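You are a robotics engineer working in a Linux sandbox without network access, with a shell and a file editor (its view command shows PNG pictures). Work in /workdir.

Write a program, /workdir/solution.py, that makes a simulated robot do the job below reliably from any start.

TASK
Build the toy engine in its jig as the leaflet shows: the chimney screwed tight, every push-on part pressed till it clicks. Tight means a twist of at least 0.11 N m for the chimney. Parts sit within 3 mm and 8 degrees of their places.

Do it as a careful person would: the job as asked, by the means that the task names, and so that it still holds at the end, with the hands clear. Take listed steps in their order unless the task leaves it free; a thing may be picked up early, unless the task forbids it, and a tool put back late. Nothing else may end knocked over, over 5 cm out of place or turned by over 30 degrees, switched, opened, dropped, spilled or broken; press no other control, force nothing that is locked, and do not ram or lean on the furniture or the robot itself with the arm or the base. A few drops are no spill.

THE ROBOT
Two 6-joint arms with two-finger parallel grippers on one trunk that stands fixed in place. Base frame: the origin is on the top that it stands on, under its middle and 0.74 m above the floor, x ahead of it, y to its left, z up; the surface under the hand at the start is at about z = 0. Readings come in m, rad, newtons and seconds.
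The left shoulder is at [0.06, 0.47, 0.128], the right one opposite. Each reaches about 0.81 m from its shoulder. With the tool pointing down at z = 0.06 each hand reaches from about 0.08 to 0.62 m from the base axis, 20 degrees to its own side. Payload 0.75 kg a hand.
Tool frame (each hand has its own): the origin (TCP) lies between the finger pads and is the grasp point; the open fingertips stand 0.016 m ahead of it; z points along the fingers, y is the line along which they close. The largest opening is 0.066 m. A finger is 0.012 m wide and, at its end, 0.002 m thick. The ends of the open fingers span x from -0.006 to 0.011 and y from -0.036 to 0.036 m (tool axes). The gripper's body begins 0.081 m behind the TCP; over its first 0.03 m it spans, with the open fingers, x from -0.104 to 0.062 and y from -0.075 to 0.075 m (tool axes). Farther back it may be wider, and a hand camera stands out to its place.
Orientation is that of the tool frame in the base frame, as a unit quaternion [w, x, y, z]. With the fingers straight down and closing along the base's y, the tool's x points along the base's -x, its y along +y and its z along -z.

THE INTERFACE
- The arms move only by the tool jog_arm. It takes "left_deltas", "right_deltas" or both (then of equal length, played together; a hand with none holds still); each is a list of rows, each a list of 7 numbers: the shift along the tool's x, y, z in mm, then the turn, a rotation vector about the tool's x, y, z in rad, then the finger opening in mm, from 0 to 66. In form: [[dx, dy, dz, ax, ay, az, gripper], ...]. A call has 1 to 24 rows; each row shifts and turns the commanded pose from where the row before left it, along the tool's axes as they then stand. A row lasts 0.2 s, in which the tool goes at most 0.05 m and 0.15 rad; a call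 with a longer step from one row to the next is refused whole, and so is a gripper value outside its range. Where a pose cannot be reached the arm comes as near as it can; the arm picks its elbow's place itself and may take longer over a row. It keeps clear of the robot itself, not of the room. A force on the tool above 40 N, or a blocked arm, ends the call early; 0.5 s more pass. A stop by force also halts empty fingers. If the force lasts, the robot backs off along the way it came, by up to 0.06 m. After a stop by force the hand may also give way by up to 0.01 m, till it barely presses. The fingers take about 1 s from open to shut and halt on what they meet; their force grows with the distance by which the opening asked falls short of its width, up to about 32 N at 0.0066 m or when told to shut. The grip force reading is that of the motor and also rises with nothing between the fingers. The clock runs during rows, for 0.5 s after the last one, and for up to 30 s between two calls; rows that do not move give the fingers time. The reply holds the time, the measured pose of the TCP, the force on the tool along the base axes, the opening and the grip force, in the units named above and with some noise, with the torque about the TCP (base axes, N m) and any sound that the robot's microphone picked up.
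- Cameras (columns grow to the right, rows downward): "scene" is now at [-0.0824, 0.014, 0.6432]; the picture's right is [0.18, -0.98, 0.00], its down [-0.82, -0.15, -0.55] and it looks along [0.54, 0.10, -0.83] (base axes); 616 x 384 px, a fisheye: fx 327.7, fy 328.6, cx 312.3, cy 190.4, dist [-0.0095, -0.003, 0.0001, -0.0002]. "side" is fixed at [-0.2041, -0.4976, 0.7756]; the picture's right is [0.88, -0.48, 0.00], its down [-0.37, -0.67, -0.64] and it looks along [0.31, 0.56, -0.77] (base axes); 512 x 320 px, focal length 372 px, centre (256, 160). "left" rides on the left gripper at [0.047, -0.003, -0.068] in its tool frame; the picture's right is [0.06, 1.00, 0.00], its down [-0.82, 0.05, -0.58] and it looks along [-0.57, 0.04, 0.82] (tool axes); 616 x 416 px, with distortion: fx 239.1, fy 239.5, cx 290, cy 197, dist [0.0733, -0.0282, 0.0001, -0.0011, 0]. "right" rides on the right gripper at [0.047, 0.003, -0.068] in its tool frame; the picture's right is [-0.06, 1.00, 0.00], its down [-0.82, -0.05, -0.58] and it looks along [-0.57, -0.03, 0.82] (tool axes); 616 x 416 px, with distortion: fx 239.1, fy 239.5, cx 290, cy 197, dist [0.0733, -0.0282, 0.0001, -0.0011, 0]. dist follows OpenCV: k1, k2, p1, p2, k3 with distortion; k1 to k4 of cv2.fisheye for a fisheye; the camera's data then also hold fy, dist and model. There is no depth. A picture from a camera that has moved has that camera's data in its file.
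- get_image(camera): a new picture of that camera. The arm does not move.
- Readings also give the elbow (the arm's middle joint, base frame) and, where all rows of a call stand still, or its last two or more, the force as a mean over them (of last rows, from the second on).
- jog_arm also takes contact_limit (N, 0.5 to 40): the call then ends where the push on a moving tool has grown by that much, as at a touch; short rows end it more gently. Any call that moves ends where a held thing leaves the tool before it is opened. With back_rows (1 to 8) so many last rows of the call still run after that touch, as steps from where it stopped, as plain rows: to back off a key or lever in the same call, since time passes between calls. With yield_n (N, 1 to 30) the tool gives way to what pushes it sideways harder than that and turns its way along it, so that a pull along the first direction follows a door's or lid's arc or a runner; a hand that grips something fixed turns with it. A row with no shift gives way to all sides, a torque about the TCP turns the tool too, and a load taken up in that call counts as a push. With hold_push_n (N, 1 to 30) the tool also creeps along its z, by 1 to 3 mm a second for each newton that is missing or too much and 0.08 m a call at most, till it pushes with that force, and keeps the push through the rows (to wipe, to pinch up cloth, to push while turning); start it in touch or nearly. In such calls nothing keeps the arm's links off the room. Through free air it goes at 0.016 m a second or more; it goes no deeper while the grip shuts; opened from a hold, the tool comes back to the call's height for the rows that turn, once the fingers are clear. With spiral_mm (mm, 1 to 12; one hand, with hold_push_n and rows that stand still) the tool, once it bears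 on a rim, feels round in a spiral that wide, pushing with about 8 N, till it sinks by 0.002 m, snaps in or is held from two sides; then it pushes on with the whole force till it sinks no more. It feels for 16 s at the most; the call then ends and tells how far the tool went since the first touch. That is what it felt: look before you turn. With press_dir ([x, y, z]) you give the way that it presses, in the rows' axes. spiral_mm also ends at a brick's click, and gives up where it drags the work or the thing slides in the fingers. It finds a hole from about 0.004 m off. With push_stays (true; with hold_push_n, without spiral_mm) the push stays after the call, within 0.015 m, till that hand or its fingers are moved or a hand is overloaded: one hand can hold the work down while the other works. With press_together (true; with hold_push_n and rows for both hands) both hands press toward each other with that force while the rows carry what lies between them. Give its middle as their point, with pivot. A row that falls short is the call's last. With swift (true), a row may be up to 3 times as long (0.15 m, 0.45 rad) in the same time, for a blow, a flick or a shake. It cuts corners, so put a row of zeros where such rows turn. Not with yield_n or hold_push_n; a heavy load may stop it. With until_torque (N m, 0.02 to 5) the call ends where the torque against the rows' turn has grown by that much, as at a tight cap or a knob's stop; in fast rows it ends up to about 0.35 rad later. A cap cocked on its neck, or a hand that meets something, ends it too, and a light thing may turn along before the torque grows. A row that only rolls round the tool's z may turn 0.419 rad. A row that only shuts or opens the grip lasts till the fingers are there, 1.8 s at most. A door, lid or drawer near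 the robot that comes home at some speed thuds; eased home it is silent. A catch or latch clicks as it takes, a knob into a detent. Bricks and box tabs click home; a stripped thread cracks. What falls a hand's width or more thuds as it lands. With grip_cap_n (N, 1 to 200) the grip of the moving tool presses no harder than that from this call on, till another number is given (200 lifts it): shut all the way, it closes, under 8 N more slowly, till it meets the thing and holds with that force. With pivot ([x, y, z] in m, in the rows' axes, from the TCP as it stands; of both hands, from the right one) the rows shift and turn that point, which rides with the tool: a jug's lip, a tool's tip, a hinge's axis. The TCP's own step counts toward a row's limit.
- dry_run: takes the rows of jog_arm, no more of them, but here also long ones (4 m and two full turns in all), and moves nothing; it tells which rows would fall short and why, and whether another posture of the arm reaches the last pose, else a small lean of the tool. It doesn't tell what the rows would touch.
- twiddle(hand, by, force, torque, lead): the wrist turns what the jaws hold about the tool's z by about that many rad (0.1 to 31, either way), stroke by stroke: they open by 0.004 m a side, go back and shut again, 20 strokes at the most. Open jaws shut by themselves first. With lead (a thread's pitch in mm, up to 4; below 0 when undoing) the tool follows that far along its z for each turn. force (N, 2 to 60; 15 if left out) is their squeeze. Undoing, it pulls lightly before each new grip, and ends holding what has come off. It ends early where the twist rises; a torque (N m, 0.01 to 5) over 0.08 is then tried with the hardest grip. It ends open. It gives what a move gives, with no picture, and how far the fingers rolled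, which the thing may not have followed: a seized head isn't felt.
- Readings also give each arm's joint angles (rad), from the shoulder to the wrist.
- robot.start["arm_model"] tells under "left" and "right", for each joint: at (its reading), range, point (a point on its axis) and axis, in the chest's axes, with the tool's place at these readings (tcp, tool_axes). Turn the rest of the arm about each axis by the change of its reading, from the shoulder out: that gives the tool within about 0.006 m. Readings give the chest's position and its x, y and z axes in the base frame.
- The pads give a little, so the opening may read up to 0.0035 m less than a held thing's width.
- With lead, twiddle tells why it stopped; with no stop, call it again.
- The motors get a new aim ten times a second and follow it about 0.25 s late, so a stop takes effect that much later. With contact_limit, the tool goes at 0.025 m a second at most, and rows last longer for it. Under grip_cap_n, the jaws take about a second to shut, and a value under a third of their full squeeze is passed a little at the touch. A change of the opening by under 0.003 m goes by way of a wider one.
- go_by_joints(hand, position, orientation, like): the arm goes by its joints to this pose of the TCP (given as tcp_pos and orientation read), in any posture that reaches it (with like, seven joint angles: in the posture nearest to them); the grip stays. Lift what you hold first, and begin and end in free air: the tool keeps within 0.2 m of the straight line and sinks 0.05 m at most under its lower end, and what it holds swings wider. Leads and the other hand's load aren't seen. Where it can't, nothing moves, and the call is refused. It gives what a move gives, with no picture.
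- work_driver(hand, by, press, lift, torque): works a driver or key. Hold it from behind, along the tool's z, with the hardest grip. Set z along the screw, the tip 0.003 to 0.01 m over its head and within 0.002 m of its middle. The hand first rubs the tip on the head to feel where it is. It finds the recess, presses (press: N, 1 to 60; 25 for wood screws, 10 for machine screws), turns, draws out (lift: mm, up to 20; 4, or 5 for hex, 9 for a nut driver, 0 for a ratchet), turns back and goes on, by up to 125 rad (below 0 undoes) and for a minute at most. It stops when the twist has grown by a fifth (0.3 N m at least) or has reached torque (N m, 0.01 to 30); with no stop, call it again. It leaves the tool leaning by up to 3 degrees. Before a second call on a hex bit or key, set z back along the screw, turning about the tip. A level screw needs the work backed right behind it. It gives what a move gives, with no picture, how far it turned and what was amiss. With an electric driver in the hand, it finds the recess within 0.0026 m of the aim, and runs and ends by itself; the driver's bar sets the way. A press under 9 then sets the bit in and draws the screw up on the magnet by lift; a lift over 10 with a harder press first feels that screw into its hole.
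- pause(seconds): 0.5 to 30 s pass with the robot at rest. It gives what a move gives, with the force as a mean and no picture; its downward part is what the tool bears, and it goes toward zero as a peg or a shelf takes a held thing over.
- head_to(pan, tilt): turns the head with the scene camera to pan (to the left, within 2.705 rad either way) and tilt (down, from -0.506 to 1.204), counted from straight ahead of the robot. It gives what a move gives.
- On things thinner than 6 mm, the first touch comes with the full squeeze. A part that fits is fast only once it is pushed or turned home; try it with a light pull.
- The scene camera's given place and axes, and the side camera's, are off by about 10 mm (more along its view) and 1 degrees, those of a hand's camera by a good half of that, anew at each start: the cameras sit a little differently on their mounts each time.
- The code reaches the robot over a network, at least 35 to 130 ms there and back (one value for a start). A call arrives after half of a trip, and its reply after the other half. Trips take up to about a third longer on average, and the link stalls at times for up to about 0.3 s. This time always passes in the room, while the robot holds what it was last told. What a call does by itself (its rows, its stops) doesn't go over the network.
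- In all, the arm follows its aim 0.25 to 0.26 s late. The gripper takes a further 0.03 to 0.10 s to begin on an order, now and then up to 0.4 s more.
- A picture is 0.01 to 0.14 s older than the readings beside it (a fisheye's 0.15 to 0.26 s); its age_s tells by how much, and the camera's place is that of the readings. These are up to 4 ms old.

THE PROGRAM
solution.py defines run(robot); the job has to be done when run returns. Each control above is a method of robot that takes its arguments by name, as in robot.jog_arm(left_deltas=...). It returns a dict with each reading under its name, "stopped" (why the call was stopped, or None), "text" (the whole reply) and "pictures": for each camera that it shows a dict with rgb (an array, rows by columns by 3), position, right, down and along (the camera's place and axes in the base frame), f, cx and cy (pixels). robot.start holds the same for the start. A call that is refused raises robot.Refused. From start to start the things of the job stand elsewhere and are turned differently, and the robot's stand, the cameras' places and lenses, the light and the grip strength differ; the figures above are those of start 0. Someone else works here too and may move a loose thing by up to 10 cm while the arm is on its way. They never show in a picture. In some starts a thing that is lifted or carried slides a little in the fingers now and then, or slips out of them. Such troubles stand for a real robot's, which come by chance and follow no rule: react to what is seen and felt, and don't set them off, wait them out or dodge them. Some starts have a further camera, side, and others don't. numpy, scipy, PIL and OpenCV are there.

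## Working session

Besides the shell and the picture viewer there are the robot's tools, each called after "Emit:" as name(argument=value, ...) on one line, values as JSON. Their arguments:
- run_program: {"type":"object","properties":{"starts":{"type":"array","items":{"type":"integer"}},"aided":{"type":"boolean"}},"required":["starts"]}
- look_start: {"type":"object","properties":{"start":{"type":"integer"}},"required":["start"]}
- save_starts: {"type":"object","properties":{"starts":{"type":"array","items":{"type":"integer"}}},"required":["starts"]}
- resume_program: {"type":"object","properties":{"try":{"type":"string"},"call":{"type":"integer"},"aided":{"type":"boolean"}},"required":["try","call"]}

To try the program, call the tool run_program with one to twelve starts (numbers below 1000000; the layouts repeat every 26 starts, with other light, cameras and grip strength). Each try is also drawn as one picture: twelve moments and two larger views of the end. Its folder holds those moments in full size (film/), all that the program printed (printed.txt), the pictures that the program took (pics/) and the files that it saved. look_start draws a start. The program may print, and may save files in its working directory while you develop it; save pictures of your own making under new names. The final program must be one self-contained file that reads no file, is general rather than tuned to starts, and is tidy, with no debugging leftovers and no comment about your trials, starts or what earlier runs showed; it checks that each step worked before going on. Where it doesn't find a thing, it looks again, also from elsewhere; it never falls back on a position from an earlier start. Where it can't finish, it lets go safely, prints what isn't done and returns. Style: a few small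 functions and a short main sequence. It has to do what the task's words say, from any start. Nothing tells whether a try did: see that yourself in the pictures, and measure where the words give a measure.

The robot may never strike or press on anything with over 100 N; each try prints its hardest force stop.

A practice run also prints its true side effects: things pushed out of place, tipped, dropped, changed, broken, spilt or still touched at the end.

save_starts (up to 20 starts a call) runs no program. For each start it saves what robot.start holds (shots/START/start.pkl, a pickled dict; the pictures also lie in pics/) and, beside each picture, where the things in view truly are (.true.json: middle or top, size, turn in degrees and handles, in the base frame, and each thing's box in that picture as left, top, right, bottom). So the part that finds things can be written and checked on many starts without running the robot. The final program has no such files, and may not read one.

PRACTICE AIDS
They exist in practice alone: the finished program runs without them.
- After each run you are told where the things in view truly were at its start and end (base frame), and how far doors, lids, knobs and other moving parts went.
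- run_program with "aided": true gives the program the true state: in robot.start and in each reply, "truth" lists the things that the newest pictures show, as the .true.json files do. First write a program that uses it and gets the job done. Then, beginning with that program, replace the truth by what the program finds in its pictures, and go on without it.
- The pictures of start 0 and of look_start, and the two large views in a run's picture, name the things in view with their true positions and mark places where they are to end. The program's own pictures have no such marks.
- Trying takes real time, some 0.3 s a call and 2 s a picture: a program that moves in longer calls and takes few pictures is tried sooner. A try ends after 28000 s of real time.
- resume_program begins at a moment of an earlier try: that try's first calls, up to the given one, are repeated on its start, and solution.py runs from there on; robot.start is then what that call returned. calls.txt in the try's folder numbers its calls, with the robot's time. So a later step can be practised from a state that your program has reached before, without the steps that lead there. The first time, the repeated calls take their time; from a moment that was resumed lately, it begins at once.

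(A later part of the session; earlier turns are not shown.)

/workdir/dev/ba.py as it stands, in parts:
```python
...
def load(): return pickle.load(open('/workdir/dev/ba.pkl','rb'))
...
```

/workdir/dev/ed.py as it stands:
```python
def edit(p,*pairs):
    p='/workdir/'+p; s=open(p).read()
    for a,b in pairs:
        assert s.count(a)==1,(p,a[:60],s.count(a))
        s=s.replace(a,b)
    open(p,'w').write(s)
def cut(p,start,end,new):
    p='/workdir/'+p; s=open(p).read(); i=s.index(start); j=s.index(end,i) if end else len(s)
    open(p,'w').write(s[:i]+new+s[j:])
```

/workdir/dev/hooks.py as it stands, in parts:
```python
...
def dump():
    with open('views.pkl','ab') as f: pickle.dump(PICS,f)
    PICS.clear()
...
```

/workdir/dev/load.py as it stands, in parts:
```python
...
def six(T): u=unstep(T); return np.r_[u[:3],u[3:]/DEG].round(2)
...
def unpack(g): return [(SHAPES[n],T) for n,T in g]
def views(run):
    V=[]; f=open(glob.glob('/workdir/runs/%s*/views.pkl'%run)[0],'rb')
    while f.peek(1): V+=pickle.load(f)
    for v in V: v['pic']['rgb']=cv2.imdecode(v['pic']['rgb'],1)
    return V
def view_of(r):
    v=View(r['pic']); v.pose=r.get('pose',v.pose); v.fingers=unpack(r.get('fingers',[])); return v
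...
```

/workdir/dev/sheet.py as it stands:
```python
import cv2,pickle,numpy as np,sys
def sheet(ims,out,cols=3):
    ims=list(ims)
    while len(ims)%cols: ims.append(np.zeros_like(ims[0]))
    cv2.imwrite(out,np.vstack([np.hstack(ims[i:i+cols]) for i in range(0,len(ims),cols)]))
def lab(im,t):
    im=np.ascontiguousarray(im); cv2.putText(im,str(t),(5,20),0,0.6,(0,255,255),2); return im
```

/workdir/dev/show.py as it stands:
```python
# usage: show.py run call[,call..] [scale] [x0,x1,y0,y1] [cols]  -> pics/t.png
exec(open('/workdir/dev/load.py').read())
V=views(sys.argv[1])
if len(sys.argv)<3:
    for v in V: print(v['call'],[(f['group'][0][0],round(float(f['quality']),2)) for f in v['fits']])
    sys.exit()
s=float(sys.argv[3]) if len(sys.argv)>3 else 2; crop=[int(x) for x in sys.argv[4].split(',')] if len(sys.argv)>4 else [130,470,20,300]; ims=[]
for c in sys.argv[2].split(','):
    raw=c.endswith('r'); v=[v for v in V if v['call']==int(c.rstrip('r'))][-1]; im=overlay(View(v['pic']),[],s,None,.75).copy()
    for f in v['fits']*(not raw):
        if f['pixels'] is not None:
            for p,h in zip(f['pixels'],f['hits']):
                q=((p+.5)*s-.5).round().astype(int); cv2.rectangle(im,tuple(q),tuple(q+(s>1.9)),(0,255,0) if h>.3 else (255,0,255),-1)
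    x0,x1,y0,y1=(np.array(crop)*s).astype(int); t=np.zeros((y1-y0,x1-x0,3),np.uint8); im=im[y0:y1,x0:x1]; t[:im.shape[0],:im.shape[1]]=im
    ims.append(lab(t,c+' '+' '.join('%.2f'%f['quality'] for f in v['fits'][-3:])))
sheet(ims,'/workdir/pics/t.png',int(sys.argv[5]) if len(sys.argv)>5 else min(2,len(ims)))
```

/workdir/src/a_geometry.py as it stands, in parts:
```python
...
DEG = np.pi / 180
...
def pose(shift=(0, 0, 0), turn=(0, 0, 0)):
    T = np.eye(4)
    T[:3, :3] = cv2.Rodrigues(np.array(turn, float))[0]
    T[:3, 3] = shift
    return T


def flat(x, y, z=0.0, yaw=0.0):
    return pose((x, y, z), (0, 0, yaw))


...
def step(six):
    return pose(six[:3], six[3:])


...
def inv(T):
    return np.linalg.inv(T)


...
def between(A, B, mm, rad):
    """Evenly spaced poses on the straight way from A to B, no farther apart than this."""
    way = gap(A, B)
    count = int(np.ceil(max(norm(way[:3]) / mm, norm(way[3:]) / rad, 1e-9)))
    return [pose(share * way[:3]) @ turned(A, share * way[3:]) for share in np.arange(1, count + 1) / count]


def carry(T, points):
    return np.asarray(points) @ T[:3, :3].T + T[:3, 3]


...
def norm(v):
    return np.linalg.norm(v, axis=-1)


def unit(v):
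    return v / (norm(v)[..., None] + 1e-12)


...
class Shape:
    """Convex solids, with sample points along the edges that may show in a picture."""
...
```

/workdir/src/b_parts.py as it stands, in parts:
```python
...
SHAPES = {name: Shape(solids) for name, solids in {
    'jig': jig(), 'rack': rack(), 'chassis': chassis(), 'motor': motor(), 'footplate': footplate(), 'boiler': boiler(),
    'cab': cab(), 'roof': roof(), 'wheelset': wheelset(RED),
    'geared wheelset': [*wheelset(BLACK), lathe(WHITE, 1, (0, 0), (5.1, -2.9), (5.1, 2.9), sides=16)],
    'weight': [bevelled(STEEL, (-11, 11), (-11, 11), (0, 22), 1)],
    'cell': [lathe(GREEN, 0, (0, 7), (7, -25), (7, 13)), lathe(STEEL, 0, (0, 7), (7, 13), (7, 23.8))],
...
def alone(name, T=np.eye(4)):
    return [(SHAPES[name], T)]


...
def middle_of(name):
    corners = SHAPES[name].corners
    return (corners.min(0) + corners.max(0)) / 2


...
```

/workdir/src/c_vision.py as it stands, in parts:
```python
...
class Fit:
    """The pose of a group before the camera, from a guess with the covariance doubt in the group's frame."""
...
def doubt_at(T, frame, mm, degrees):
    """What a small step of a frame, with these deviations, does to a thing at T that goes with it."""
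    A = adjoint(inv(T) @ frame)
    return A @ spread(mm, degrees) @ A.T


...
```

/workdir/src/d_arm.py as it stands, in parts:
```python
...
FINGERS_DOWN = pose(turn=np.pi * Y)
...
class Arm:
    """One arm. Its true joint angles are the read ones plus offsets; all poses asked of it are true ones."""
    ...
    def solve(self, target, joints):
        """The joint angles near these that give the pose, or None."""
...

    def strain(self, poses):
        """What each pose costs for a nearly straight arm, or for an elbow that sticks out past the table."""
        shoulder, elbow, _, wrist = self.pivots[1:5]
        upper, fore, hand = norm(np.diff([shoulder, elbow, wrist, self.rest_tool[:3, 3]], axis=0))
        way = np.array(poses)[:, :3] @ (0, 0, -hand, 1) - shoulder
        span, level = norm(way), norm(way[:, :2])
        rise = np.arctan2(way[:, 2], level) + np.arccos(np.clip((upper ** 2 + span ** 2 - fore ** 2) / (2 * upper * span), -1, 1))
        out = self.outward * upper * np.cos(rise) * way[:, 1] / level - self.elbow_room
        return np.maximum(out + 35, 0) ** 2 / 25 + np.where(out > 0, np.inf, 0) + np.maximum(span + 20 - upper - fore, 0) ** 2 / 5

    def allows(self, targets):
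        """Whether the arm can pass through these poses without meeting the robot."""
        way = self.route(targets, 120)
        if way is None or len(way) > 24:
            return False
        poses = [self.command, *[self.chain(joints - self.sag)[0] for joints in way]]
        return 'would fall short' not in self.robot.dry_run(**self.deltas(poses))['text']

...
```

View /workdir/pics/t.png

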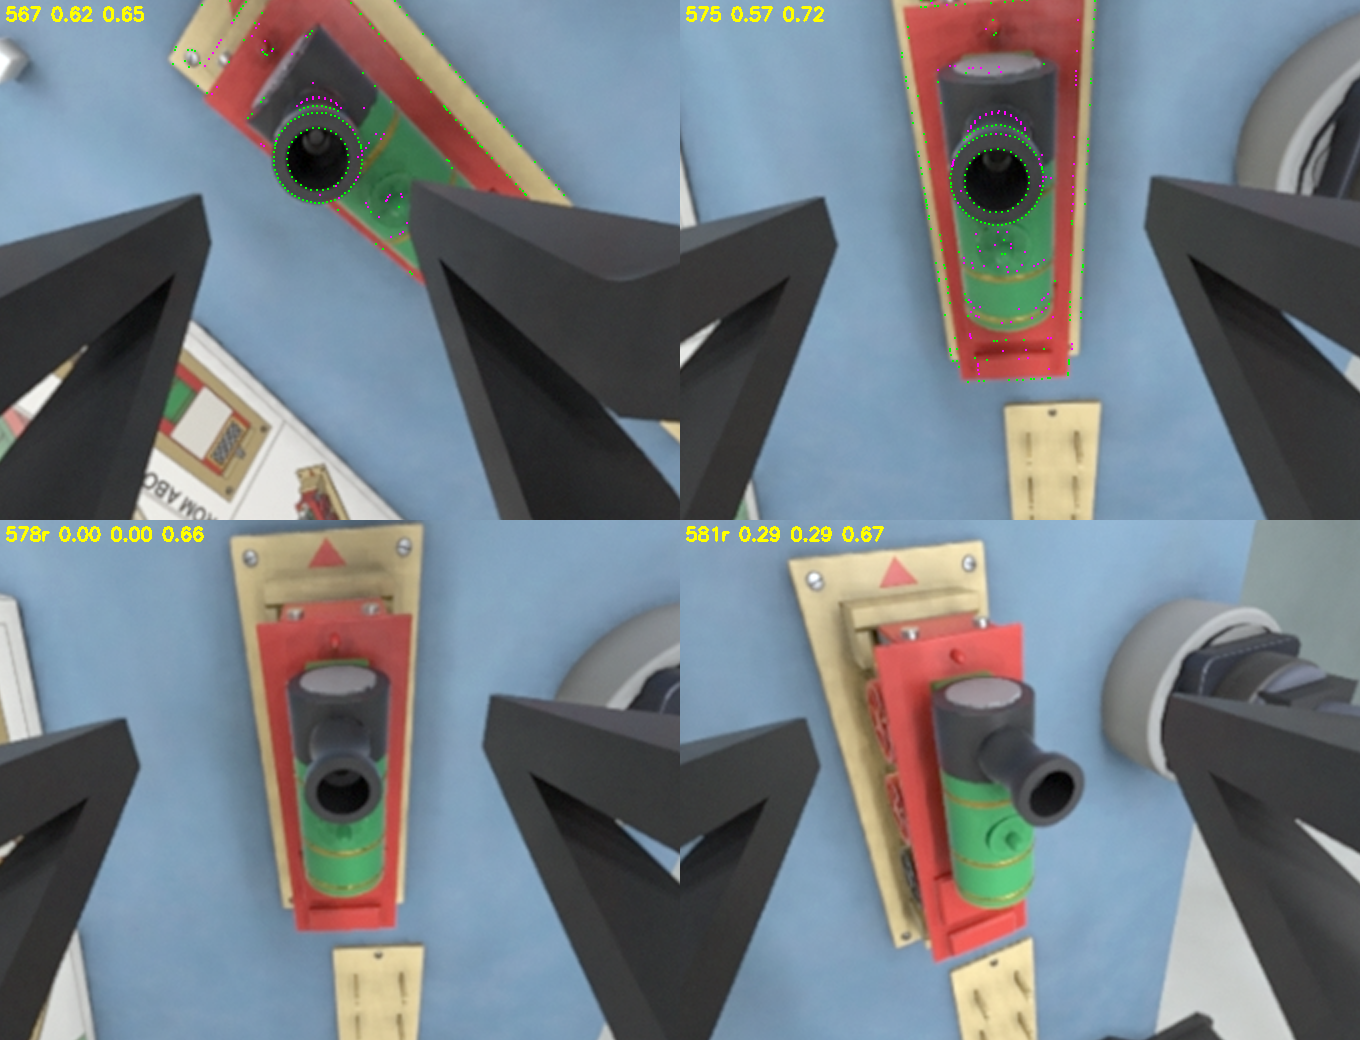

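```bash
cd /workdir && python - <<'E'
exec(open('/workdir/dev/load.py').read())
c,st=pickle.load(open('runs/044_start118/ck_429.pkl','rb'))
a=Arm.__new__(Arm); vars(a).update(st['arms'][1]); print(a.limits.T, a.joints, a.offsets)
for s in ([49.76,-144.64,28.44,-101.61,-101.08,-40.44],[48.1,-146.08,69.68,-101.86,-100.63,-39.38]):
    T=step(np.array(s)*[1,1,1,DEG,DEG,DEG]); j=a.joints
    for P in between(a.tool,T,20,.1): j=a.solve(P,j)
    print(j-a.offsets)
E
n=$(grep -n "CHECKPOINT before weight" runs/044_start128/log.txt | cut -d: -f1); tail -n +$n runs/044_start128/log.txt | grep -v dry_run| cut -c1-150 | head -62; grep -h " hold " runs/044*/log.txt | awk '{printf "%s ",$3}'
```

```text
[[-3.05 -1.82  0.03 -3.05 -1.83 -3.05]
 [ 3.05  1.22  3.11  3.05  2.2   3.05]] [ 1.38  0.63  1.01 -0.03  1.51 -0.19] [-0.02 -0.    0.    0.03 -0.   -0.02]
[ 1.64 -0.07  2.69 -3.06  0.25 -0.04]
[ 1.64 -0.25  2.65 -2.37  0.02 -0.73]
[278] CHECKPOINT before weight real 572 cpu 67 sim 392
[279] grasp 22.86 True 22 [ -1.08 0. 29.93 0. -12. 0. ] [ [111., 33., 105.] ,  [189., 105., 102.] ,  [267., 177., 98.] ,  [267., 177., 98.] ]
[281] explain 0.31 [( 0.31 ,  [ 4., 1., 0., 0., 0., 85.]  , ( 0.3 ,  [ 3., 0., 0., 0., 0., 84.]  , ( 0.19 ,  [14., 0., 0., 0., 0., -4.]  ]
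[281] see weight 0.43 182 [-0.2 -0.58 -0.27 0.01 0.04 -0.93]
[286] see weight 0.41 179 [ 0.39 1.07 0.12 0.01 0.03 -0.37]
[289] gripped 21.3 [ 0.29 -0.74 -0.25]
[291] held [ 0.37 ,  0.33 ] [-0.05 0.2 0.66 -0.01 0.63 -0.01]
[292] way [ [270., 159., 120.] ,  [211., 32., 120.] ,  [152., -95., 120.] ,  [152., -95., 95.] ]
[295] held [ 0.3 ,  0.44 ] [-2.82 -0.33 2.46 -0.01 -1.54 0.04]
[295] engine 0.44 700 [0.18 0.19 0.4 ] [ 0.16 -0.52 0.92 0. 0.02 0.01]
[298] held [ 0.48 ,  0.5 ] [-0.09 -0.04 0.08 0.01 0.09 0.03]
[298] engine 0.48 700 [0.15 0.14 0.35] [-0.25 0.19 -0. 0.2 0.02 0.05]
[303] held [ 0.51 ,  0.52 ] [-0.06 -0.04 0.05 -0.01 0.08 0.04]
[303] engine 0.45 700 [0.13 0.11 0.26] [-0.37 0.12 0.04 0.12 0.05 0.01]
[303] hold -0.44
[303] TROUBLE weight it has slid in the fingers [110.49 -98.06 64.2 121.56 121.36 -11.36] 21.3
[305] held [ 0.42 ,  0.42 ] [-0.09 -0.03 0.28 -0. -0.31 0.02]
[306] spot 5.85 [201.02 99.41 0.49 -0.1 -0.04 179.89] True
[308] held [ 0.39 ,  0.39 ] [-0.02 0.12 0.01 -0.02 -0.27 0.04]
[317] grasp 22.96 True 22 [ -1.08 0. 29.93 0. -12. 0. ] [ [205., 100., 82.] ,  [203., 108., 90.] ,  [201., 115., 98.] ,  [201., 115., 98.] ]
[319] explain 0.29 [( 0.3 ,  [ 5., -2., 0., 0., 0., 90.]  , ( 0.23 ,  [ 4., -2., 0., 0., 0., 85.]  , ( 0.19 ,  [ 3., -1., 0., 0., 0., 90.]  ]
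[319] see weight 0.43 182 [-0.31 -0.09 -0.22 0.01 0.02 -0.27]
[324] see weight 0.44 179 [ 0.37 -0.05 -0.15 -0.01 0.02 0.17]
[326] gripped 21.1 [-0.69 -0.56 0.89]
[328] held [ 0.27 ,  0.39 ] [-1.75 -0.23 2.8 0.01 -0.98 0.02]
[329] way [ [198., 98., 120.] ,  [175., 1., 120.] ,  [152., -96., 120.] ,  [152., -96., 95.] ]
[332] held [ 0.45 ,  0.44 ] [-0.17 -0.06 0.42 0.04 -0.26 -0. ]
[332] engine 0.48 700 [0.15 0.18 0.36] [ 0.4 -0.19 0.28 -0. -0.01 -0.06]
[335] held [ 0.56 ,  0.53 ] [-0.11 -0.03 0.01 0.01 0.1 0.02]
[335] engine 0.51 700 [0.14 0.13 0.33] [-0.14 0.1 -0.17 0.17 0.01 -0.04]
[339] TROUBLE weight something is in the way [109.61 -96.03 58.69 121.77 121.75 -10.35] 21.1
[341] held [ 0.58 ,  0.57 ] [ 0.05 0.09 -0.2 0.03 0.29 -0.02]
[342] spot 5.86 [201.02 99.41 0.49 -0.1 -0.04 179.89] True
[344] held [ 0.34 ,  0.36 ] [-0.06 -0.09 -0.07 0. -0.07 -0.01]
[353] grasp 22.94 True 22 [ -1.08 0. 29.93 0. -12. 0. ] [ [200., 101., 84.] ,  [201., 108., 91.] ,  [201., 115., 98.] ,  [201., 115., 98.] ]
[355] explain 0.28 [( 0.3 ,  [ 2., -2., 0., 0., 0., 89.]  , ( 0.3 ,  [ 2., -2., 0., 0., 0., 89.]  , ( 0.16 ,  [13., -3., 0., 0., 0., -6.]  ]
[355] see weight 0.45 183 [-0.68 -0.3 0.13 -0. -0.01 0.3 ]
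[359] see weight 0.44 179 [ 0.16 0.06 -0.1 0. 0. -0.1 ]
[363] gripped 20.9 [ 0.01 0.91 -0.42]
[365] held [ 0.3 ,  0.39 ] [-2.21 -0.23 1.75 0.01 4.07 0.04]
[366] way [ [198., 99., 120.] ,  [175., 2., 120.] ,  [152., -95., 120.] ,  [152., -95., 95.] ]
[369] held [ 0.54 ,  0.52 ] [-0.17 -0.05 0.27 0.01 0.03 0.03]
[369] engine 0.49 663 [0.18 0.17 0.35] [ 0.05 -0.05 0.38 0.02 0.03 0.05]
[371] held [ 0.64 ] [ 0. 0.04 -0.06 0.01 0.03 0.02]
[371] engine 0.49 700 [0.17 0.12 0.32] [ 0.03 -0.02 -0.38 0.1 0.01 -0.02]
[375] held [ 0.64 ] [-0.05 -0. -0.01 -0.02 0.07 0.02]
[375] engine 0.47 700 [0.13 0.1 0.24] [-0.47 0.32 0.01 0.11 0.08 0.02]
[375] hold 0.28
[375] TROUBLE weight it has slid in the fingers [109.7 -95.49 66.33 118.55 118.22 -16.12] 20.9
[377] held [ 0.63 ] [-0.47 -0.06 0.45 0.01 -2.48 0.03]
[378] spot 5.87 [201.02 99.41 0.49 -0.1 -0.04 179.89] True
[380] held [ 0.34 ,  0.36 ] [-0.2 -0.1 0.02 0.02 -0. -0.02]
[389] grasp 22.91 True 22 [ -1.08 0. 29.93 0. -12. 0. ] [ [200., 98., 82.] ,  [200., 106., 90.] ,  [201., 115., 98.] ,  [201., 115., 98.] ]
[391] explain 0.29 [( 0.31 ,  [ 5., -2., 0., 0., 0., 90.]  , ( 0.3 ,  [ 5., -2., 0., 0., 0., 90.]  , ( 0.15 ,  [17., -4., 0., 0., 0., -9.]  ]
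[391] see weight 0.44 181 [-0.71 -0.33 -0.22 -0. 0.01 0.36]
[395] see weight 0.44 179 [ 0.64 0.4 0.13 -0.01 0.02 -0.01]
[398] gripped 21.3 [-0.01 0.36 -0.14]
[400] held [ 0.29 ,  0.38 ] [-3.02 -0.27 2.12 0.01 3.86 0.05]
[401] way [ [196., 99., 120.] ,  [174., 1., 120.] ,  [152., -96., 120.] ,  [152., -96., 95.] ]
[404] held [ 0.51 ,  0.52 ] [-0.13 -0.07 0.47 0.01 -0.19 0.04]
[404] engine 0.51 700 [0.18 0.17 0.35] [-0.12 0.22 0.64 0.05 0.02 -0.07]
[408] held [ 0.56 ,  0.6 ] [-0.04 0.01 -0.03 -0.01 0.07 0.04]
3.84 8.19 8.33 8.26 2.36 1.41 3.52 6.38 2.64 8.32 8.18 8.28 2.35 2.39 3.23 6.59 14.09 6.51 1.34 1.54 5.37 11.27 2.54 1.99 8.08 8.09 7.97 1.88 2.29 3.6 6.75 14.03 6.01 2.17 0.99 4.95 11.45 2.37 3.09 8.55 8.54 8.44 2.32 2.58 2.58 3.54 7.48 13.68 6.55 6.68 6.48 6.3 6.16 6.0 5.93 3.66 8.5 8.5 8.47 2.5 2.35 4.04 6.94 14.23 6.76 1.25 1.93 4.11 11.18 2.1 3.04 8.39 8.28 8.1 2.43 -0.44 0.28 0.03 0.57 -0.34 1.77 4.34 6.38 13.91 6.96 2.1 2.43 4.33 11.86 2.32 
```

```bash
cd /workdir && python dev/show.py 044_start128 286r,286,291r,291,303r,303 3.2 220,380,70,240 3; grep -A12 "CHECKPOINT before weight" runs/0{33,36,44}_*/log.txt | grep -E "held|see weight" | cut -c6-140
```

```text
033_start0/log.txt-[290] see weight 0.67 140 [-0.13 0.2 -0.04 -0. 0.01 -0.06]
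033_start0/log.txt-[293] see weight 0.42 182 [ 0.47 -0.19 0.29 0.02 0.02 -0.37]
033_start0/log.txt-[299] held [ 0.43 ,  0.43 ] [ 0.24 0.17 0.1 -0.02 0.24 0.01]
033_start0/log.txt-[302]  >> jog_arm ['stopped in row 7 (left hand : the held thing left the tool; the commanded pose is now the measur
033_start0/log.txt-[302] TROUBLE weight stopped in row 7 (left hand : the held thing left the tool; the commanded pose is now the measu
036_start102/log.txt-[284] see weight 0.4 183 [-0.21 -0.69 -0.23 0.01 0.04 -0.88]
036_start102/log.txt-[287] see weight 0.42 182 [-0.21 0.02 -0.24 0. 0.02 -0.13]
036_start102/log.txt-[291] see weight 0.41 179 [ 0.56 -0.5 0.2 0.02 0.03 -0.13]
036_start102/log.txt-[296] held [ 0.15 ,  0.16 ] [-0.05 -0.01 0.17 -0. 0.46 0. ]
036_start102/log.txt-[297]  >> jog_arm ['stopped in row 1 (left hand : the held thing left the tool; the commanded pose is now the meas
036_start102/log.txt-[297] TROUBLE weight stopped in row 1 (left hand : the held thing left the tool; the commanded pose is now the mea
036_start80/log.txt-[273] see weight 0.66 119 [ 0. 0.06 -0. 0. 0.01 0.04]
036_start80/log.txt-[276] see weight 0.57 180 [ 0.47 0.9 -0.08 -0.01 -0.01 -0.48]
036_start80/log.txt-[283] held [ 0.64 ] [-0.42 0.2 0.91 -0. 0.06 -0.02]
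036_start80/log.txt-[287] held [ 0.54 ,  0.54 ] [-0.15 -0.06 0.37 0.01 0.01 0.01]
036_start80/log.txt-[291] held [ 0.58 ,  0.6 ] [-0.02 -0. 0.1 0.03 0.1 0.04]
036_start80/log.txt-[299] held [ 0.43 ,  0.45 ] [-0.06 0.02 0.01 0.03 0.06 0.01]
036_start84/log.txt-[285] see weight 0.62 123 [ 0.02 -0.02 -0.01 0. -0. 0.01]
036_start84/log.txt-[289] see weight 0.34 183 [ 0.08 -0.37 -0.22 -0. 0.05 -0.07]
036_start84/log.txt-[294] held [ 0.31 ,  0.33 ] [-0.33 -0.11 0.15 0. 0.85 0.03]
036_start84/log.txt-[298] held [ 0.55 ,  0.55 ] [ 1.07 0.23 -0.61 -0.06 -1.05 0.01]
036_start84/log.txt-[304] held [ 0.55 ,  0.54 ] [ 0.03 0.04 -0.09 -0.03 -0.02 0.03]
036_start84/log.txt-[310] held [ 0.53 ,  0.53 ] [ 0.01 0.01 -0.09 -0.03 0.01 0.02]
036_start87/log.txt-[269] see weight 0.63 139 [-0.08 -0. 0.09 0.01 0.01 -0.07]
036_start87/log.txt-[272] see weight 0.55 148 [ 0.07 0. -0.13 -0. 0.01 0.11]
036_start87/log.txt-[275] see weight 0.37 183 [ 0.31 -0.45 -0.23 0.01 0.03 -0.35]
036_start87/log.txt-[280] held [ 0.43 ,  0.44 ] [ 0.21 -0.18 0.41 0.02 0.85 0.03]
036_start87/log.txt-[284] held [ 0.64 ] [ 0.19 0.02 0.09 0.06 -0.66 -0.05]
036_start91/log.txt-[271] see weight 0.63 132 [ 0.01 0.07 -0.08 -0. 0. 0.09]
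036_start91/log.txt-[274] see weight 0.46 183 [-0.13 -0.48 -0.18 0. -0.01 0.13]
036_start91/log.txt-[279] held [ 0.45 ,  0.44 ] [ 0.56 0.43 1.88 -0.02 0.19 -0.02]
036_start91/log.txt-[283] held [ 0.52 ,  0.52 ] [ 0.16 0.12 -0.07 0.01 -0.58 -0. ]
036_start91/log.txt-[287] held [ 0.54 ,  0.55 ] [0.01 0.05 0.06 0.01 0.13 0.01]
036_start91/log.txt-[294] held [ 0.55 ,  0.56 ] [-0.02 -0.06 0. -0.01 0.08 0.04]
036_start97/log.txt-[264] see weight 0.66 116 [-0.05 -0.02 0.31 0. -0. -0.36]
036_start97/log.txt-[267] see weight 0.63 116 [-0.06 -0.01 0.29 -0. -0.01 -0.05]
036_start97/log.txt-[270] see weight 0.55 173 [ 0.22 -0.13 0.13 0.02 -0.04 -0.4 ]
036_start97/log.txt-[275] held [ 0.58 ,  0.58 ] [-0.7 0.23 0.38 0.01 0.02 -0.03]
036_start97/log.txt-[279] held [ 0.61 ] [-0.11 0.01 0.47 0.06 -0.1 0. ]
044_start118/log.txt-[305] see weight 0.58 128 [ 0.04 0.03 -0.2 -0.01 0.01 -0.08]
044_start118/log.txt-[308] see weight 0.54 146 [-0.81 -0.31 -0.16 -0. 0.01 0.85]
044_start118/log.txt-[315] see weight 0.37 183 [ 0.01 0.14 0.42 0. 0.01 -0.34]
044_start118/log.txt-[320] held [ 0.5 ,  0.5 ] [ 0.73 0.22 0.38 0. -0.63 -0.04]
044_start118/log.txt-[324] held [ 0.48 ,  0.48 ] [-0.18 -0.03 0.5 0.01 0.05 0.01]
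044_start119/log.txt-[263] see weight 0.67 122 [-0.05 -0. 0.06 0. 0.02 0.09]
044_start119/log.txt-[266] see weight 0.43 183 [ 0.2 0.22 0.72 0.01 0.02 -0.33]
044_start119/log.txt-[270]  >> jog_arm ['stopped in row 6 (left hand : the held thing left the tool; the commanded pose is now the meas
044_start119/log.txt-[270] TROUBLE weight stopped in row 6 (left hand : the held thing left the tool; the commanded pose is now the mea
044_start119/log.txt-[284] see weight 0.59 136 [-0.19 0.01 0.1 0. 0.01 -0.08]
044_start121/log.txt-[277] see weight 0.69 131 [-0.02 0.02 0.03 0. 0.02 0.02]
044_start121/log.txt-[281] see weight 0.54 183 [ 0.58 -0.16 -0.03 0.02 0.01 -0.19]
044_start121/log.txt-[289] held [ 0.42 ,  0.4 ] [-0.44 0.26 -0.05 -0.04 0.3 0.01]
044_start121/log.txt-[293] held [ 0.55 ,  0.55 ] [-0.01 0.03 0.15 0.04 0.04 0.01]
044_start121/log.txt-[299] held [ 0.61 ] [-0.03 0. 0.02 -0. -0.02 0.01]
044_start121/log.txt-[304] held [ 0.62 ] [-0.01 -0.01 0.05 -0.01 0.03 0.01]
044_start122/log.txt-[266] see weight 0.64 117 [-0.71 -0.2 0.03 -0. 0. -0.19]
044_start122/log.txt-[269] see weight 0.39 183 [ 0.41 -0.11 0.15 0.01 0.01 -0.77]
044_start122/log.txt-[277] held [ 0.42 ,  0.43 ] [ 0.02 0. -0.41 0. 0.03 0.03]
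044_start122/log.txt-[281] held [ 0.55 ,  0.56 ] [-0.05 -0.01 0.17 0. -0.11 0.02]
044_start122/log.txt-[285] held [ 0.53 ,  0.53 ] [-0.04 0.01 0.02 0.02 0.06 0.01]
044_start122/log.txt-[290] held [ 0.51 ,  0.53 ] [-0.06 -0. 0.01 -0.01 0.02 -0. ]
044_start124/log.txt-[268] see weight 0.56 148 [-0.1 -0.04 0.05 0. 0.01 0.01]
044_start124/log.txt-[275] see weight 0.43 183 [ 0.15 -0.22 0.23 0.01 -0. -0.29]
044_start124/log.txt-[281] held [ 0.48 ,  0.47 ] [ 0.53 -0.09 -0.23 0. 0.44 0.01]
044_start124/log.txt-[285] held [ 0.67 ] [-0.03 -0.05 0.59 -0.01 0.28 0.01]
044_start124/log.txt-[289] held [ 0.71 ] [-0. 0.04 0. -0.02 0.09 -0.01]
044_start124/log.txt-[293] held [ 0.72 ] [-0.04 -0.03 0.01 -0.02 0.12 -0. ]
044_start128/log.txt-[281] see weight 0.43 182 [-0.2 -0.58 -0.27 0.01 0.04 -0.93]
044_start128/log.txt-[286] see weight 0.41 179 [ 0.39 1.07 0.12 0.01 0.03 -0.37]
044_start128/log.txt-[291] held [ 0.37 ,  0.33 ] [-0.05 0.2 0.66 -0.01 0.63 -0.01]
044_start128/log.txt-[295] held [ 0.3 ,  0.44 ] [-2.82 -0.33 2.46 -0.01 -1.54 0.04]
044_start128/log.txt-[298] held [ 0.48 ,  0.5 ] [-0.09 -0.04 0.08 0.01 0.09 0.03]
044_start128/log.txt-[303] held [ 0.51 ,  0.52 ] [-0.06 -0.04 0.05 -0.01 0.08 0.04]
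```

View /workdir/pics/t.png

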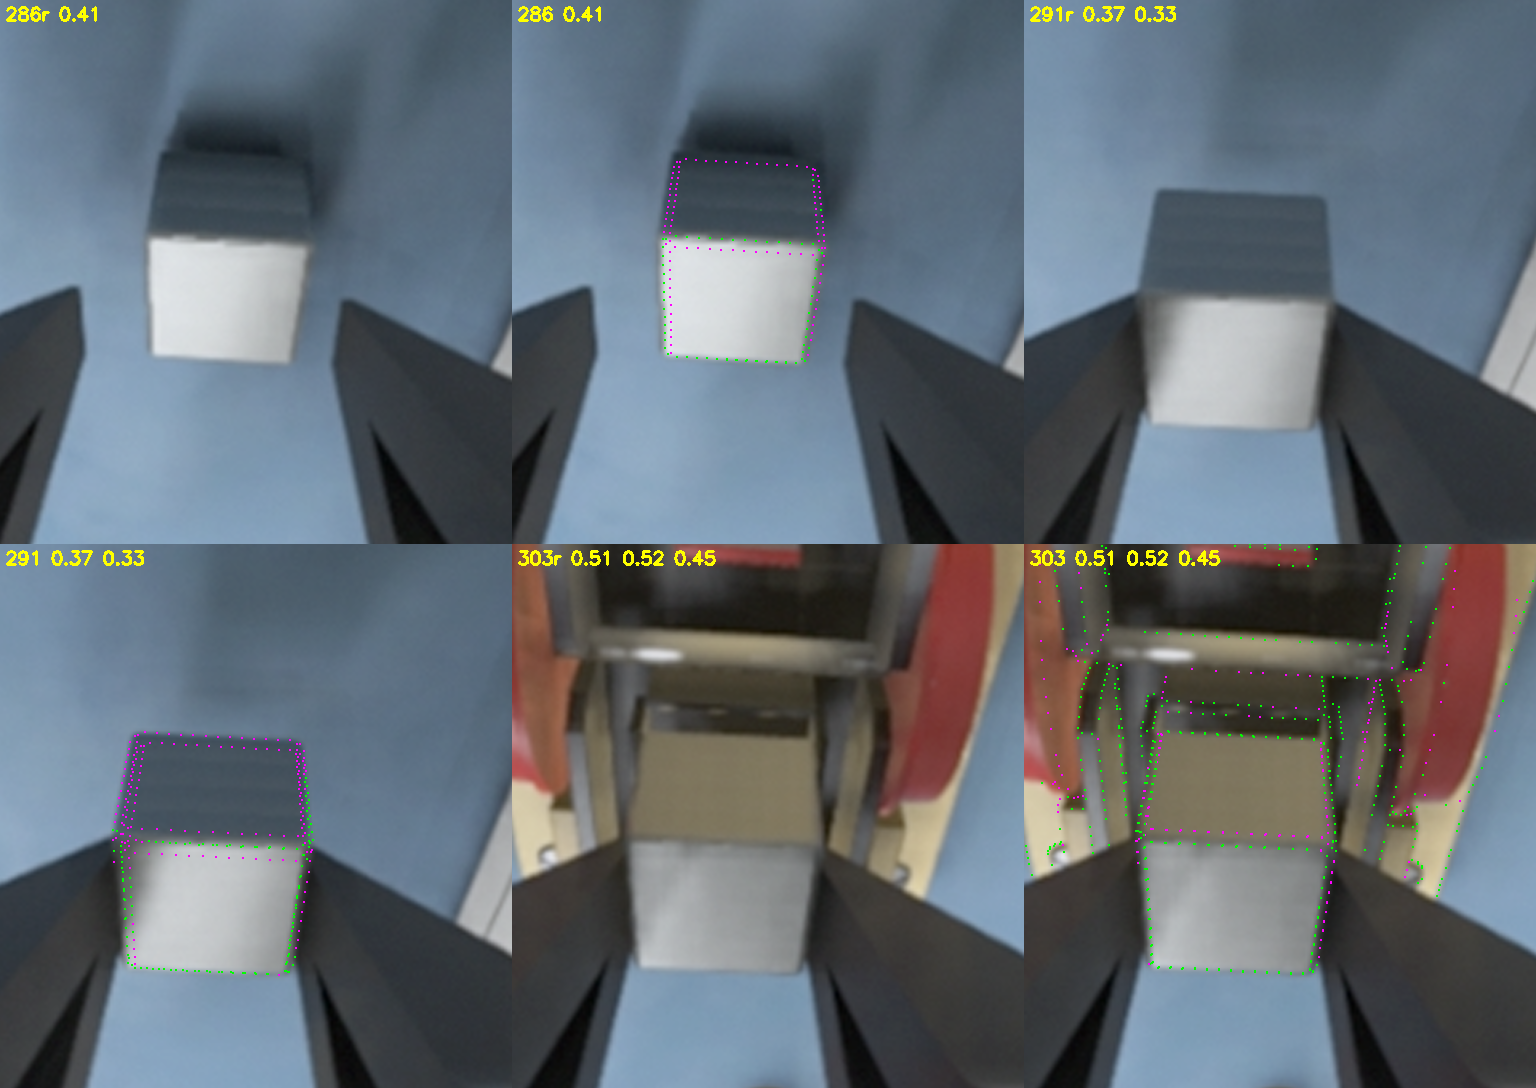

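```bash
cd /workdir && cat > dev/wt.py <<'E'
exec(open('/workdir/dev/load.py').read())
import multiprocessing as mp
name=sys.argv[1]; C=[]
if not os.path.exists('/tmp/wt_%s.pkl'%name):
  for run in sorted(glob.glob('/workdir/runs/03[6]_*')+glob.glob('/workdir/runs/04[4-9]_*')):
    run=run.split('/')[-1]; L=open('/workdir/runs/%s/log.txt'%run).read().split('\n'); held={int(l[1:].split(']')[0]) for l in L if '] held' in l}; grips=[int(l[1:].split(']')[0]) for l in L if '] gripped' in l]
    guess=None; prev=0
    for v in views(run):
        if v['call'] in held and v['fits'][0]['group'][0][0]==name:
            if any(prev<g<v['call'] for g in grips): guess=v['fits'][0]['guess']; n=0
            n+=1
            if n<=4: C.append((run,v['call'],{**v,'fits':v['fits'][:1]},guess))
        prev=v['call']
  pickle.dump(C,open('/tmp/wt_%s.pkl'%name,'wb'))
C=pickle.load(open('/tmp/wt_%s.pkl'%name,'rb'))
def one(m):
    SHAPES[name]=Shape(eval(m)); o=[]
    for run,call,v,guess in C:
        V=view_of(v); f=v['fits'][0]
        c=pose(middle_of(name)); fit=Fit(V,alone(name),guess,doubt_at(np.eye(4),c,(4,.4,4),(.4,6,.4)),unpack(f['others']))
        d=carry(fit.pose,middle_of(name))-carry(guess,middle_of(name)); ray=unit(carry(guess,middle_of(name)))
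        o.append((fit.quality,d@ray,six(inv(guess)@fit.pose)[4]))
    o=np.array(o); return m,np.percentile(o,[5,25,50,75,95],axis=0).T
print(len(C))
with mp.Pool(2) as p:
    for m,o in p.imap(one,sys.argv[2:]): print(m[:90],'\n   q',o[0],'ray',o[1],'pitch',o[2],flush=True)
E
time python dev/wt.py weight "[bevelled(STEEL,(-11,11),(-11,11),(0,22),1)]" "[box(STEEL,(-11,11),(-11,11),(0,22))]" "[box(STEEL,(-10.7,10.7),(-10.7,10.7),(.3,21.7))]" "[box(STEEL,(-10.5,10.5),(-10.5,10.5),(.5,21.5))]" "[bevelled(STEEL,(-11,11),(-11,11),(0,22),.5)]" "[box(STEEL,(-10.3,10.3),(-10.3,10.3),(.7,21.3))]"
```

```text
73
[bevelled(STEEL,(-11,11),(-11,11),(0,22),1)] 
   q [0.34 0.45 0.53 0.59 0.67] ray [-4.2  -2.92 -1.6  -0.7   0.71] pitch [-1.88 -0.72 -0.29  0.88  3.79]
[box(STEEL,(-11,11),(-11,11),(0,22))] 
   q [0.3  0.38 0.51 0.59 0.7 ] ray [-0.45  0.53  1.45  2.03  3.83] pitch [-0.85  0.41  1.34  1.99  2.94]
[box(STEEL,(-10.7,10.7),(-10.7,10.7),(.3,21.7))] 
   q [0.33 0.43 0.52 0.59 0.69] ray [-2.44 -1.22 -0.45  0.97  2.23] pitch [-0.64  0.36  1.33  2.07  2.7 ]
[box(STEEL,(-10.5,10.5),(-10.5,10.5),(.5,21.5))] 
   q [0.35 0.44 0.53 0.63 0.7 ] ray [-3.68 -2.38 -0.83 -0.08  1.35] pitch [-1.23  0.51  1.39  2.22  2.75]
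[bevelled(STEEL,(-11,11),(-11,11),(0,22),.5)] 
   q [0.33 0.45 0.53 0.61 0.67] ray [-1.68 -0.59  0.29  1.38  2.55] pitch [-0.66  0.35  0.7   0.94  2.21]
[box(STEEL,(-10.3,10.3),(-10.3,10.3),(.7,21.3))] 
   q [0.4  0.46 0.53 0.61 0.67] ray [-5.13 -3.53 -2.13 -1.39  0.29] pitch [-1.45  0.75  1.72  2.27  3.23]
real	0m35.392s
user	0m44.216s
sys	0m10.566s
```

```bash
cd /workdir && sed -i 's/(0, 22), 1)\]/(0, 22), 0.5)]/' src/b_parts.py && (for n in chassis "geared wheelset" wheelset motor cell footplate boiler; do echo $n; python dev/wt.py "$n" "SHAPES[name].pieces" | tail -1; done > /tmp/o1 & for n in chimney dome headlamp bunker cab roof; do echo $n; python dev/wt.py "$n" "SHAPES[name].pieces" | tail -1; done > /tmp/o2; wait); cat /tmp/o1 /tmp/o2
```

```text
chassis
   q [0.27 0.57 0.61 0.65 0.68] ray [-1.04 -0.73 -0.5   0.06  1.21] pitch [-13.53  -0.07   0.11   0.3    0.41]
geared wheelset
   q [0.54 0.61 0.67 0.73 0.76] ray [-0.99 -0.86 -0.57 -0.3   1.16] pitch [-0.76  0.03  0.46  0.71  1.08]
wheelset
   q [0.66 0.7  0.73 0.76 0.8 ] ray [-1.08 -0.88 -0.68 -0.41 -0.04] pitch [-0.78 -0.23  0.16  0.52  0.87]
motor
   q [0.45 0.54 0.59 0.62 0.66] ray [-2.62 -1.27 -0.63 -0.27  0.75] pitch [-4.53  0.01  0.32  0.58  0.93]
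cell
   q [0.63 0.69 0.74 0.77 0.84] ray [-2.02 -1.31 -0.84 -0.35  0.42] pitch [-1.46 -0.67 -0.25  0.21  1.37]
footplate
   q [0.7  0.74 0.76 0.78 0.81] ray [-0.29  0.19  0.36  0.85  3.38] pitch [-0.28 -0.12  0.1   0.24 12.83]
boiler
   q [0.5  0.59 0.62 0.66 0.75] ray [-1.1  -0.81 -0.61 -0.34  0.58] pitch [-0.22 -0.03  0.08  0.18  0.48]
chimney
   q [0.57 0.61 0.64 0.67 0.72] ray [-3.01 -1.73 -1.28 -1.02 -0.36] pitch [-1.89 -1.5  -1.23 -1.01  0.41]
dome
   q [0.63 0.68 0.73 0.77 0.81] ray [-1.75 -1.47 -1.2  -0.81  0.04] pitch [-0.7  -0.08  0.4   0.87  1.55]
headlamp
   q [0.49 0.57 0.64 0.66 0.76] ray [-5.74 -4.23 -3.23 -1.74 -0.59] pitch [-2.04 -0.93  0.34  0.76  1.83]
bunker
   q [0.67 0.77 0.81 0.82 0.85] ray [-0.56 -0.24 -0.08  0.53  1.74] pitch [-1.46 -0.81 -0.48 -0.23  0.  ]
cab
   q [0.64 0.7  0.74 0.78 0.8 ] ray [-0.85 -0.48 -0.33 -0.22 -0.13] pitch [-0.49 -0.28 -0.17  0.03  0.15]
roof
   q [0.6  0.7  0.76 0.81 0.88] ray [-1.   -0.58 -0.08  0.22  0.49] pitch [0.13 0.23 0.36 0.5  0.77]
```

```bash
cd /workdir && L="lathe(YELLOW, 0, (0, 11.2), (4.3, 5.2), (4.3, 6.3), sides=16),hole(STEEL,2.5)"; python dev/wt.py headlamp "[bevelled(WHITE,(-5.5,5.5),(-7,7),(0,18),.4),$L]" "[box(WHITE,(-5.5,5.5),(-7,7),(0,18)),$L]" "[bevelled(WHITE,(-5.7,5.7),(-7.1,7.1),(0,18),.4),$L]" "[bevelled(WHITE,(-6,6),(-7,7),(0,18),.4),$L]" "[box(WHITE,(-5.3,5.3),(-7,7),(0,18)),$L]"  "[bevelled(WHITE,(-5.5,5.5),(-7.2,7.2),(0,18),.5),$L]"; python - <<'E'
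import json,glob
for t in json.load(open(glob.glob('/workdir/shots/*/pics/*scene*.true.json')[0]))['things']:
    if t['name'] in('headlamp','chimney','yellow dome','ballast weight'): print(t['name'],t['size'])
E
grep -A22 "CHECKPOINT before headlamp" runs/044_start121/log.txt | cut -c1-130
```

```text
38
[bevelled(WHITE,(-5.5,5.5),(-7,7),(0,18),.4),lathe(YELLOW, 0, (0, 11.2), (4.3, 5.2), (4.3, 
   q [0.53 0.59 0.68 0.71 0.78] ray [-3.3  -2.65 -0.49  0.29  0.97] pitch [-1.05 -0.18  1.17  1.67  2.75]
[box(WHITE,(-5.5,5.5),(-7,7),(0,18)),lathe(YELLOW, 0, (0, 11.2), (4.3, 5.2), (4.3, 6.3), s 
   q [0.49 0.52 0.58 0.65 0.73] ray [-0.77 -0.31  1.    1.97  2.8 ] pitch [-2.57 -0.33  0.49  1.34  3.36]
[bevelled(WHITE,(-5.7,5.7),(-7.1,7.1),(0,18),.4),lathe(YELLOW, 0, (0, 11.2), (4.3, 5.2), ( 
   q [0.46 0.57 0.61 0.67 0.73] ray [-2.31 -1.6   0.25  1.16  2.06] pitch [-2.26 -0.26  1.35  2.    3.64]
[bevelled(WHITE,(-6,6),(-7,7),(0,18),.4),lathe(YELLOW, 0, (0, 11.2), (4.3, 5.2), (4.3, 6.3 
   q [0.4  0.5  0.6  0.64 0.73] ray [-2.83 -2.4  -0.32  0.81  2.91] pitch [-1.54  0.23  2.08  4.01  5.72]
[box(WHITE,(-5.3,5.3),(-7,7),(0,18)),lathe(YELLOW, 0, (0, 11.2), (4.3, 5.2), (4.3, 6.3), s 
   q [0.51 0.59 0.64 0.69 0.76] ray [-0.85  0.28  1.15  1.88  2.48] pitch [-2.1  -0.71  0.01  0.35  1.77]
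[bevelled(WHITE,(-5.5,5.5),(-7.2,7.2),(0,18),.5),lathe(YELLOW, 0, (0, 11.2), (4.3, 5.2), ( 
   q [0.53 0.64 0.67 0.74 0.79] ray [-2.5  -2.01 -0.49  0.11  2.44] pitch [-1.   -0.52  0.3   0.93  2.08]
ballast weight [0.022, 0.022, 0.022]
chimney [0.023, 0.023, 0.029]
yellow dome [0.019, 0.019, 0.018]
headlamp [0.012, 0.014, 0.018]
[611] CHECKPOINT before headlamp real 1377 cpu 99 sim 944
[612] grasp 23.79 True 14 [ 5.31 0. 20.16 31.26 0. 177.27] [ [163., -0., 169.] ,  [ 212., -119., 160.] ,  [ 261., -238., 150.] ,  
[614] explain 0.14 [( 0.31 ,  [ -5., 0., -0., -0., -0., -91.]  , ( 0.16 ,  [ -4., 1., 0., -0., -0., -102.]  , ( 0.1 ,  [-17., -0.,
[614] see headlamp 0.56 125 [ 0.01 -0.04 0.02 0.01 0. 0.38]
[615] grasp 24.63 True 14 [ 5.31 0. 20.16 31.26 0. 177.27] [ [ 267., -236., 88.] ,  [ 242., -245., 87.] ,  [ 218., -254., 86.] ,  
[617] explain 0.54 [( 0.57 ,  [-0., 2., -0., -0., -0., 2.]  , ( 0.38 ,  [ -0., 2., -0., 0., -0., -177.]  , ( 0.2 ,  [ 2., 2., -0.,
[617] see headlamp 0.77 140 [-0.09 0. -0.15 0.02 0. 0.22]
[620] see headlamp 0.75 128 [-0.29 0.27 0.07 0.01 0. 0.07]
[623] gripped 13.4 [-0.11 -0.2 -0.35]
[625] held [ 0.54 ,  0.58 ] [ 0.04 -0. 0.96 0. -0. -0.01]
[626] way [ [ 231., -232., 52.] ,  [ 218., -148., 81.] ,  [205., -64., 111.] ,  [205., -64., 111.] ]
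[629] held [ 0.53 ,  0.55 ] [ 0.4 0.14 0.21 -0.02 -0.46 -0. ]
[629] engine 0.73 216 [0.23 0.21 0.4 ] [ 0.34 -0.26 -0.03 -0. 0.01 0.06]
[632] held [ 0.65 ] [ 0.05 0.07 0.04 0.01 -0.03 -0. ]
[632] engine 0.64 217 [0.19 0.28 0.37] [-0.13 0.11 0.05 -0.01 0.02 -0.03]
[637] held [ 0.67 ] [ 0.05 0.01 0.01 0.01 -0.04 -0. ]
[637] engine 0.54 236 [0.16 0.28 0.44] [ 0.06 0.05 0.07 0.01 -0.01 -0. ]
[637] hold 0.99
[641] entry [-0.41 -0.27 7.12 -0.04 0.1 0.02]
[642] down 4.5 [-0.71 0.63 2.73 0.28 0.1 -0.03]
[643] down 2 [-0.46 0.34 2.43 0.28 -0.06 -0.03]
[644]  >> jog_arm ['heard: snap']
[644] push 4 [ 0.39 0.16 0.32 0.15 -0.22 0.16] [0.19, 1.3, 7.45]
```

```bash
cd /workdir && L="lathe(YELLOW, 0, (0, 11.2), (4.3, 5.2), (4.3, 6.3), sides=16),hole(STEEL,2.5)"; python dev/wt.py headlamp "[bevelled(WHITE,(-5.4,5.4),(-7.1,7.1),(0,18),.3),$L]" "[bevelled(WHITE,(-5.4,5.4),(-7.2,7.2),(0,18),.4),$L]" "[bevelled(WHITE,(-5.3,5.3),(-7,7),(0,18),.2),$L]"  "[bevelled(WHITE,(-5.3,5.3),(-7.1,7.1),(0,17.8),.3),$L]"; python - <<'E'
exec(open('/workdir/dev/ed.py').read())
cut('src/d_arm.py','    def strain(self, poses):','    def allows(','''    def strain(self, poses):
        """What each pose costs for a nearly straight arm or wrist, or for an elbow that sticks out past the table."""
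        shoulder, elbow, _, wrist = self.pivots[1:5]
        upper, fore, hand = norm(np.diff([shoulder, elbow, wrist, self.rest_tool[:3, 3]], axis=0))
        way, pointing = np.array(poses)[:, :3] @ (0, 0, -hand, 1) - shoulder, np.array(poses)[:, :3, 2]
        span, ahead = norm(way), unit(way * (1, 1, 0))
        rise = np.arcsin(way[:, 2] / span) + np.arccos(np.clip((upper ** 2 + span ** 2 - fore ** 2) / (2 * upper * span), -1, 1))
        elbow, side = upper * (np.cos(rise)[:, None] * ahead + np.outer(np.sin(rise), Z)), np.cross(Z, ahead)
        bend = np.hypot((np.cross(side, unit(way - elbow)) * pointing).sum(1).clip(0), (side * pointing).sum(1))
        out = self.outward * elbow[:, 1] - self.elbow_room
        excess = np.maximum([(out + 35) / 5, (span + 20 - upper - fore) / 2.2, (0.45 - bend) * 20], 0)
        return np.where((out > 0) | (bend < 0.15), np.inf, (excess ** 2).sum(0))

''')
exec(open('/workdir/dev/load.py').read())
c,st=pickle.load(open('runs/044_start118/ck_429.pkl','rb'))
a=Arm.__new__(Arm); vars(a).update(st['arms'][1]); a.elbow_room=500
for z in (20,100):
  for lean in (-20,0,20,40):
    o=[]
    for r in (130,160,200,260,340,450,550):
        T=pose(a.pivots[0]*(1,1,0)+(0,r,z),lean*DEG*X)@flat(0,0,0,np.pi/2)@FINGERS_DOWN; j=a.joints
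        for P in between(a.tool,T,20,.1): j=a.solve(P,j) if j is not None else None
        o.append('%5.2f/%4.0f'%(j[4] if j is not None else 9,a.strain([T])[0]))
    print(z,lean,*o)
E
```

```text
38
[bevelled(WHITE,(-5.4,5.4),(-7.1,7.1),(0,18),.3),lathe(YELLOW, 0, (0, 11.2), (4.3, 5.2), ( 
   q [0.53 0.61 0.67 0.72 0.76] ray [-1.88 -0.38  0.56  1.07  2.53] pitch [-1.52 -0.94 -0.23  0.49  2.1 ]
[bevelled(WHITE,(-5.4,5.4),(-7.2,7.2),(0,18),.4),lathe(YELLOW, 0, (0, 11.2), (4.3, 5.2), ( 
   q [0.49 0.63 0.68 0.73 0.78] ray [-1.81 -0.36  0.11  0.63  2.4 ] pitch [-1.15 -0.88 -0.4  -0.03  1.37]
[bevelled(WHITE,(-5.3,5.3),(-7,7),(0,18),.2),lathe(YELLOW, 0, (0, 11.2), (4.3, 5.2), (4.3, 
   q [0.53 0.63 0.66 0.72 0.76] ray [-1.83 -0.84  0.26  1.11  2.87] pitch [-1.47 -0.66 -0.03  0.56  1.91]
[bevelled(WHITE,(-5.3,5.3),(-7.1,7.1),(0,17.8),.3),lathe(YELLOW, 0, (0, 11.2), (4.3, 5.2), 
   q [0.54 0.66 0.68 0.73 0.79] ray [-1.94 -1.07 -0.41  0.06  1.93] pitch [-1.22 -0.78 -0.3   0.22  1.67]
20 -20  1.07/   0  1.07/   0  1.10/   0  1.17/   0  1.29/   0  1.54/   0  9.00/ 290
20 0  0.84/   0  0.80/   0  0.78/   0  0.79/   0  0.87/   0  1.05/   0  1.33/   0
20 20  0.67/   0  0.52/   0  0.42/   1  0.37/   3  0.41/   1  0.55/   0  0.75/   0
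20 40  0.78/   0  0.25/  17  0.06/ inf  0.18/ inf  0.15/ inf -0.01/ inf  0.17/  31
100 -20  1.44/   0  1.42/   0  1.41/   0  1.44/   0  1.52/   0  1.75/   0  9.00/ 573
100 0  1.26/   0  1.20/   0  1.14/   0  1.11/   0  1.14/   0  1.28/   0  1.56/   0
100 20  1.11/   0  0.98/   0  0.85/   0  0.75/   0  0.71/   0  0.79/   0  0.96/   0
100 40  1.02/   0  0.80/   0  0.55/   0  0.34/   6  0.23/  20  0.27/  14  0.39/   2
```

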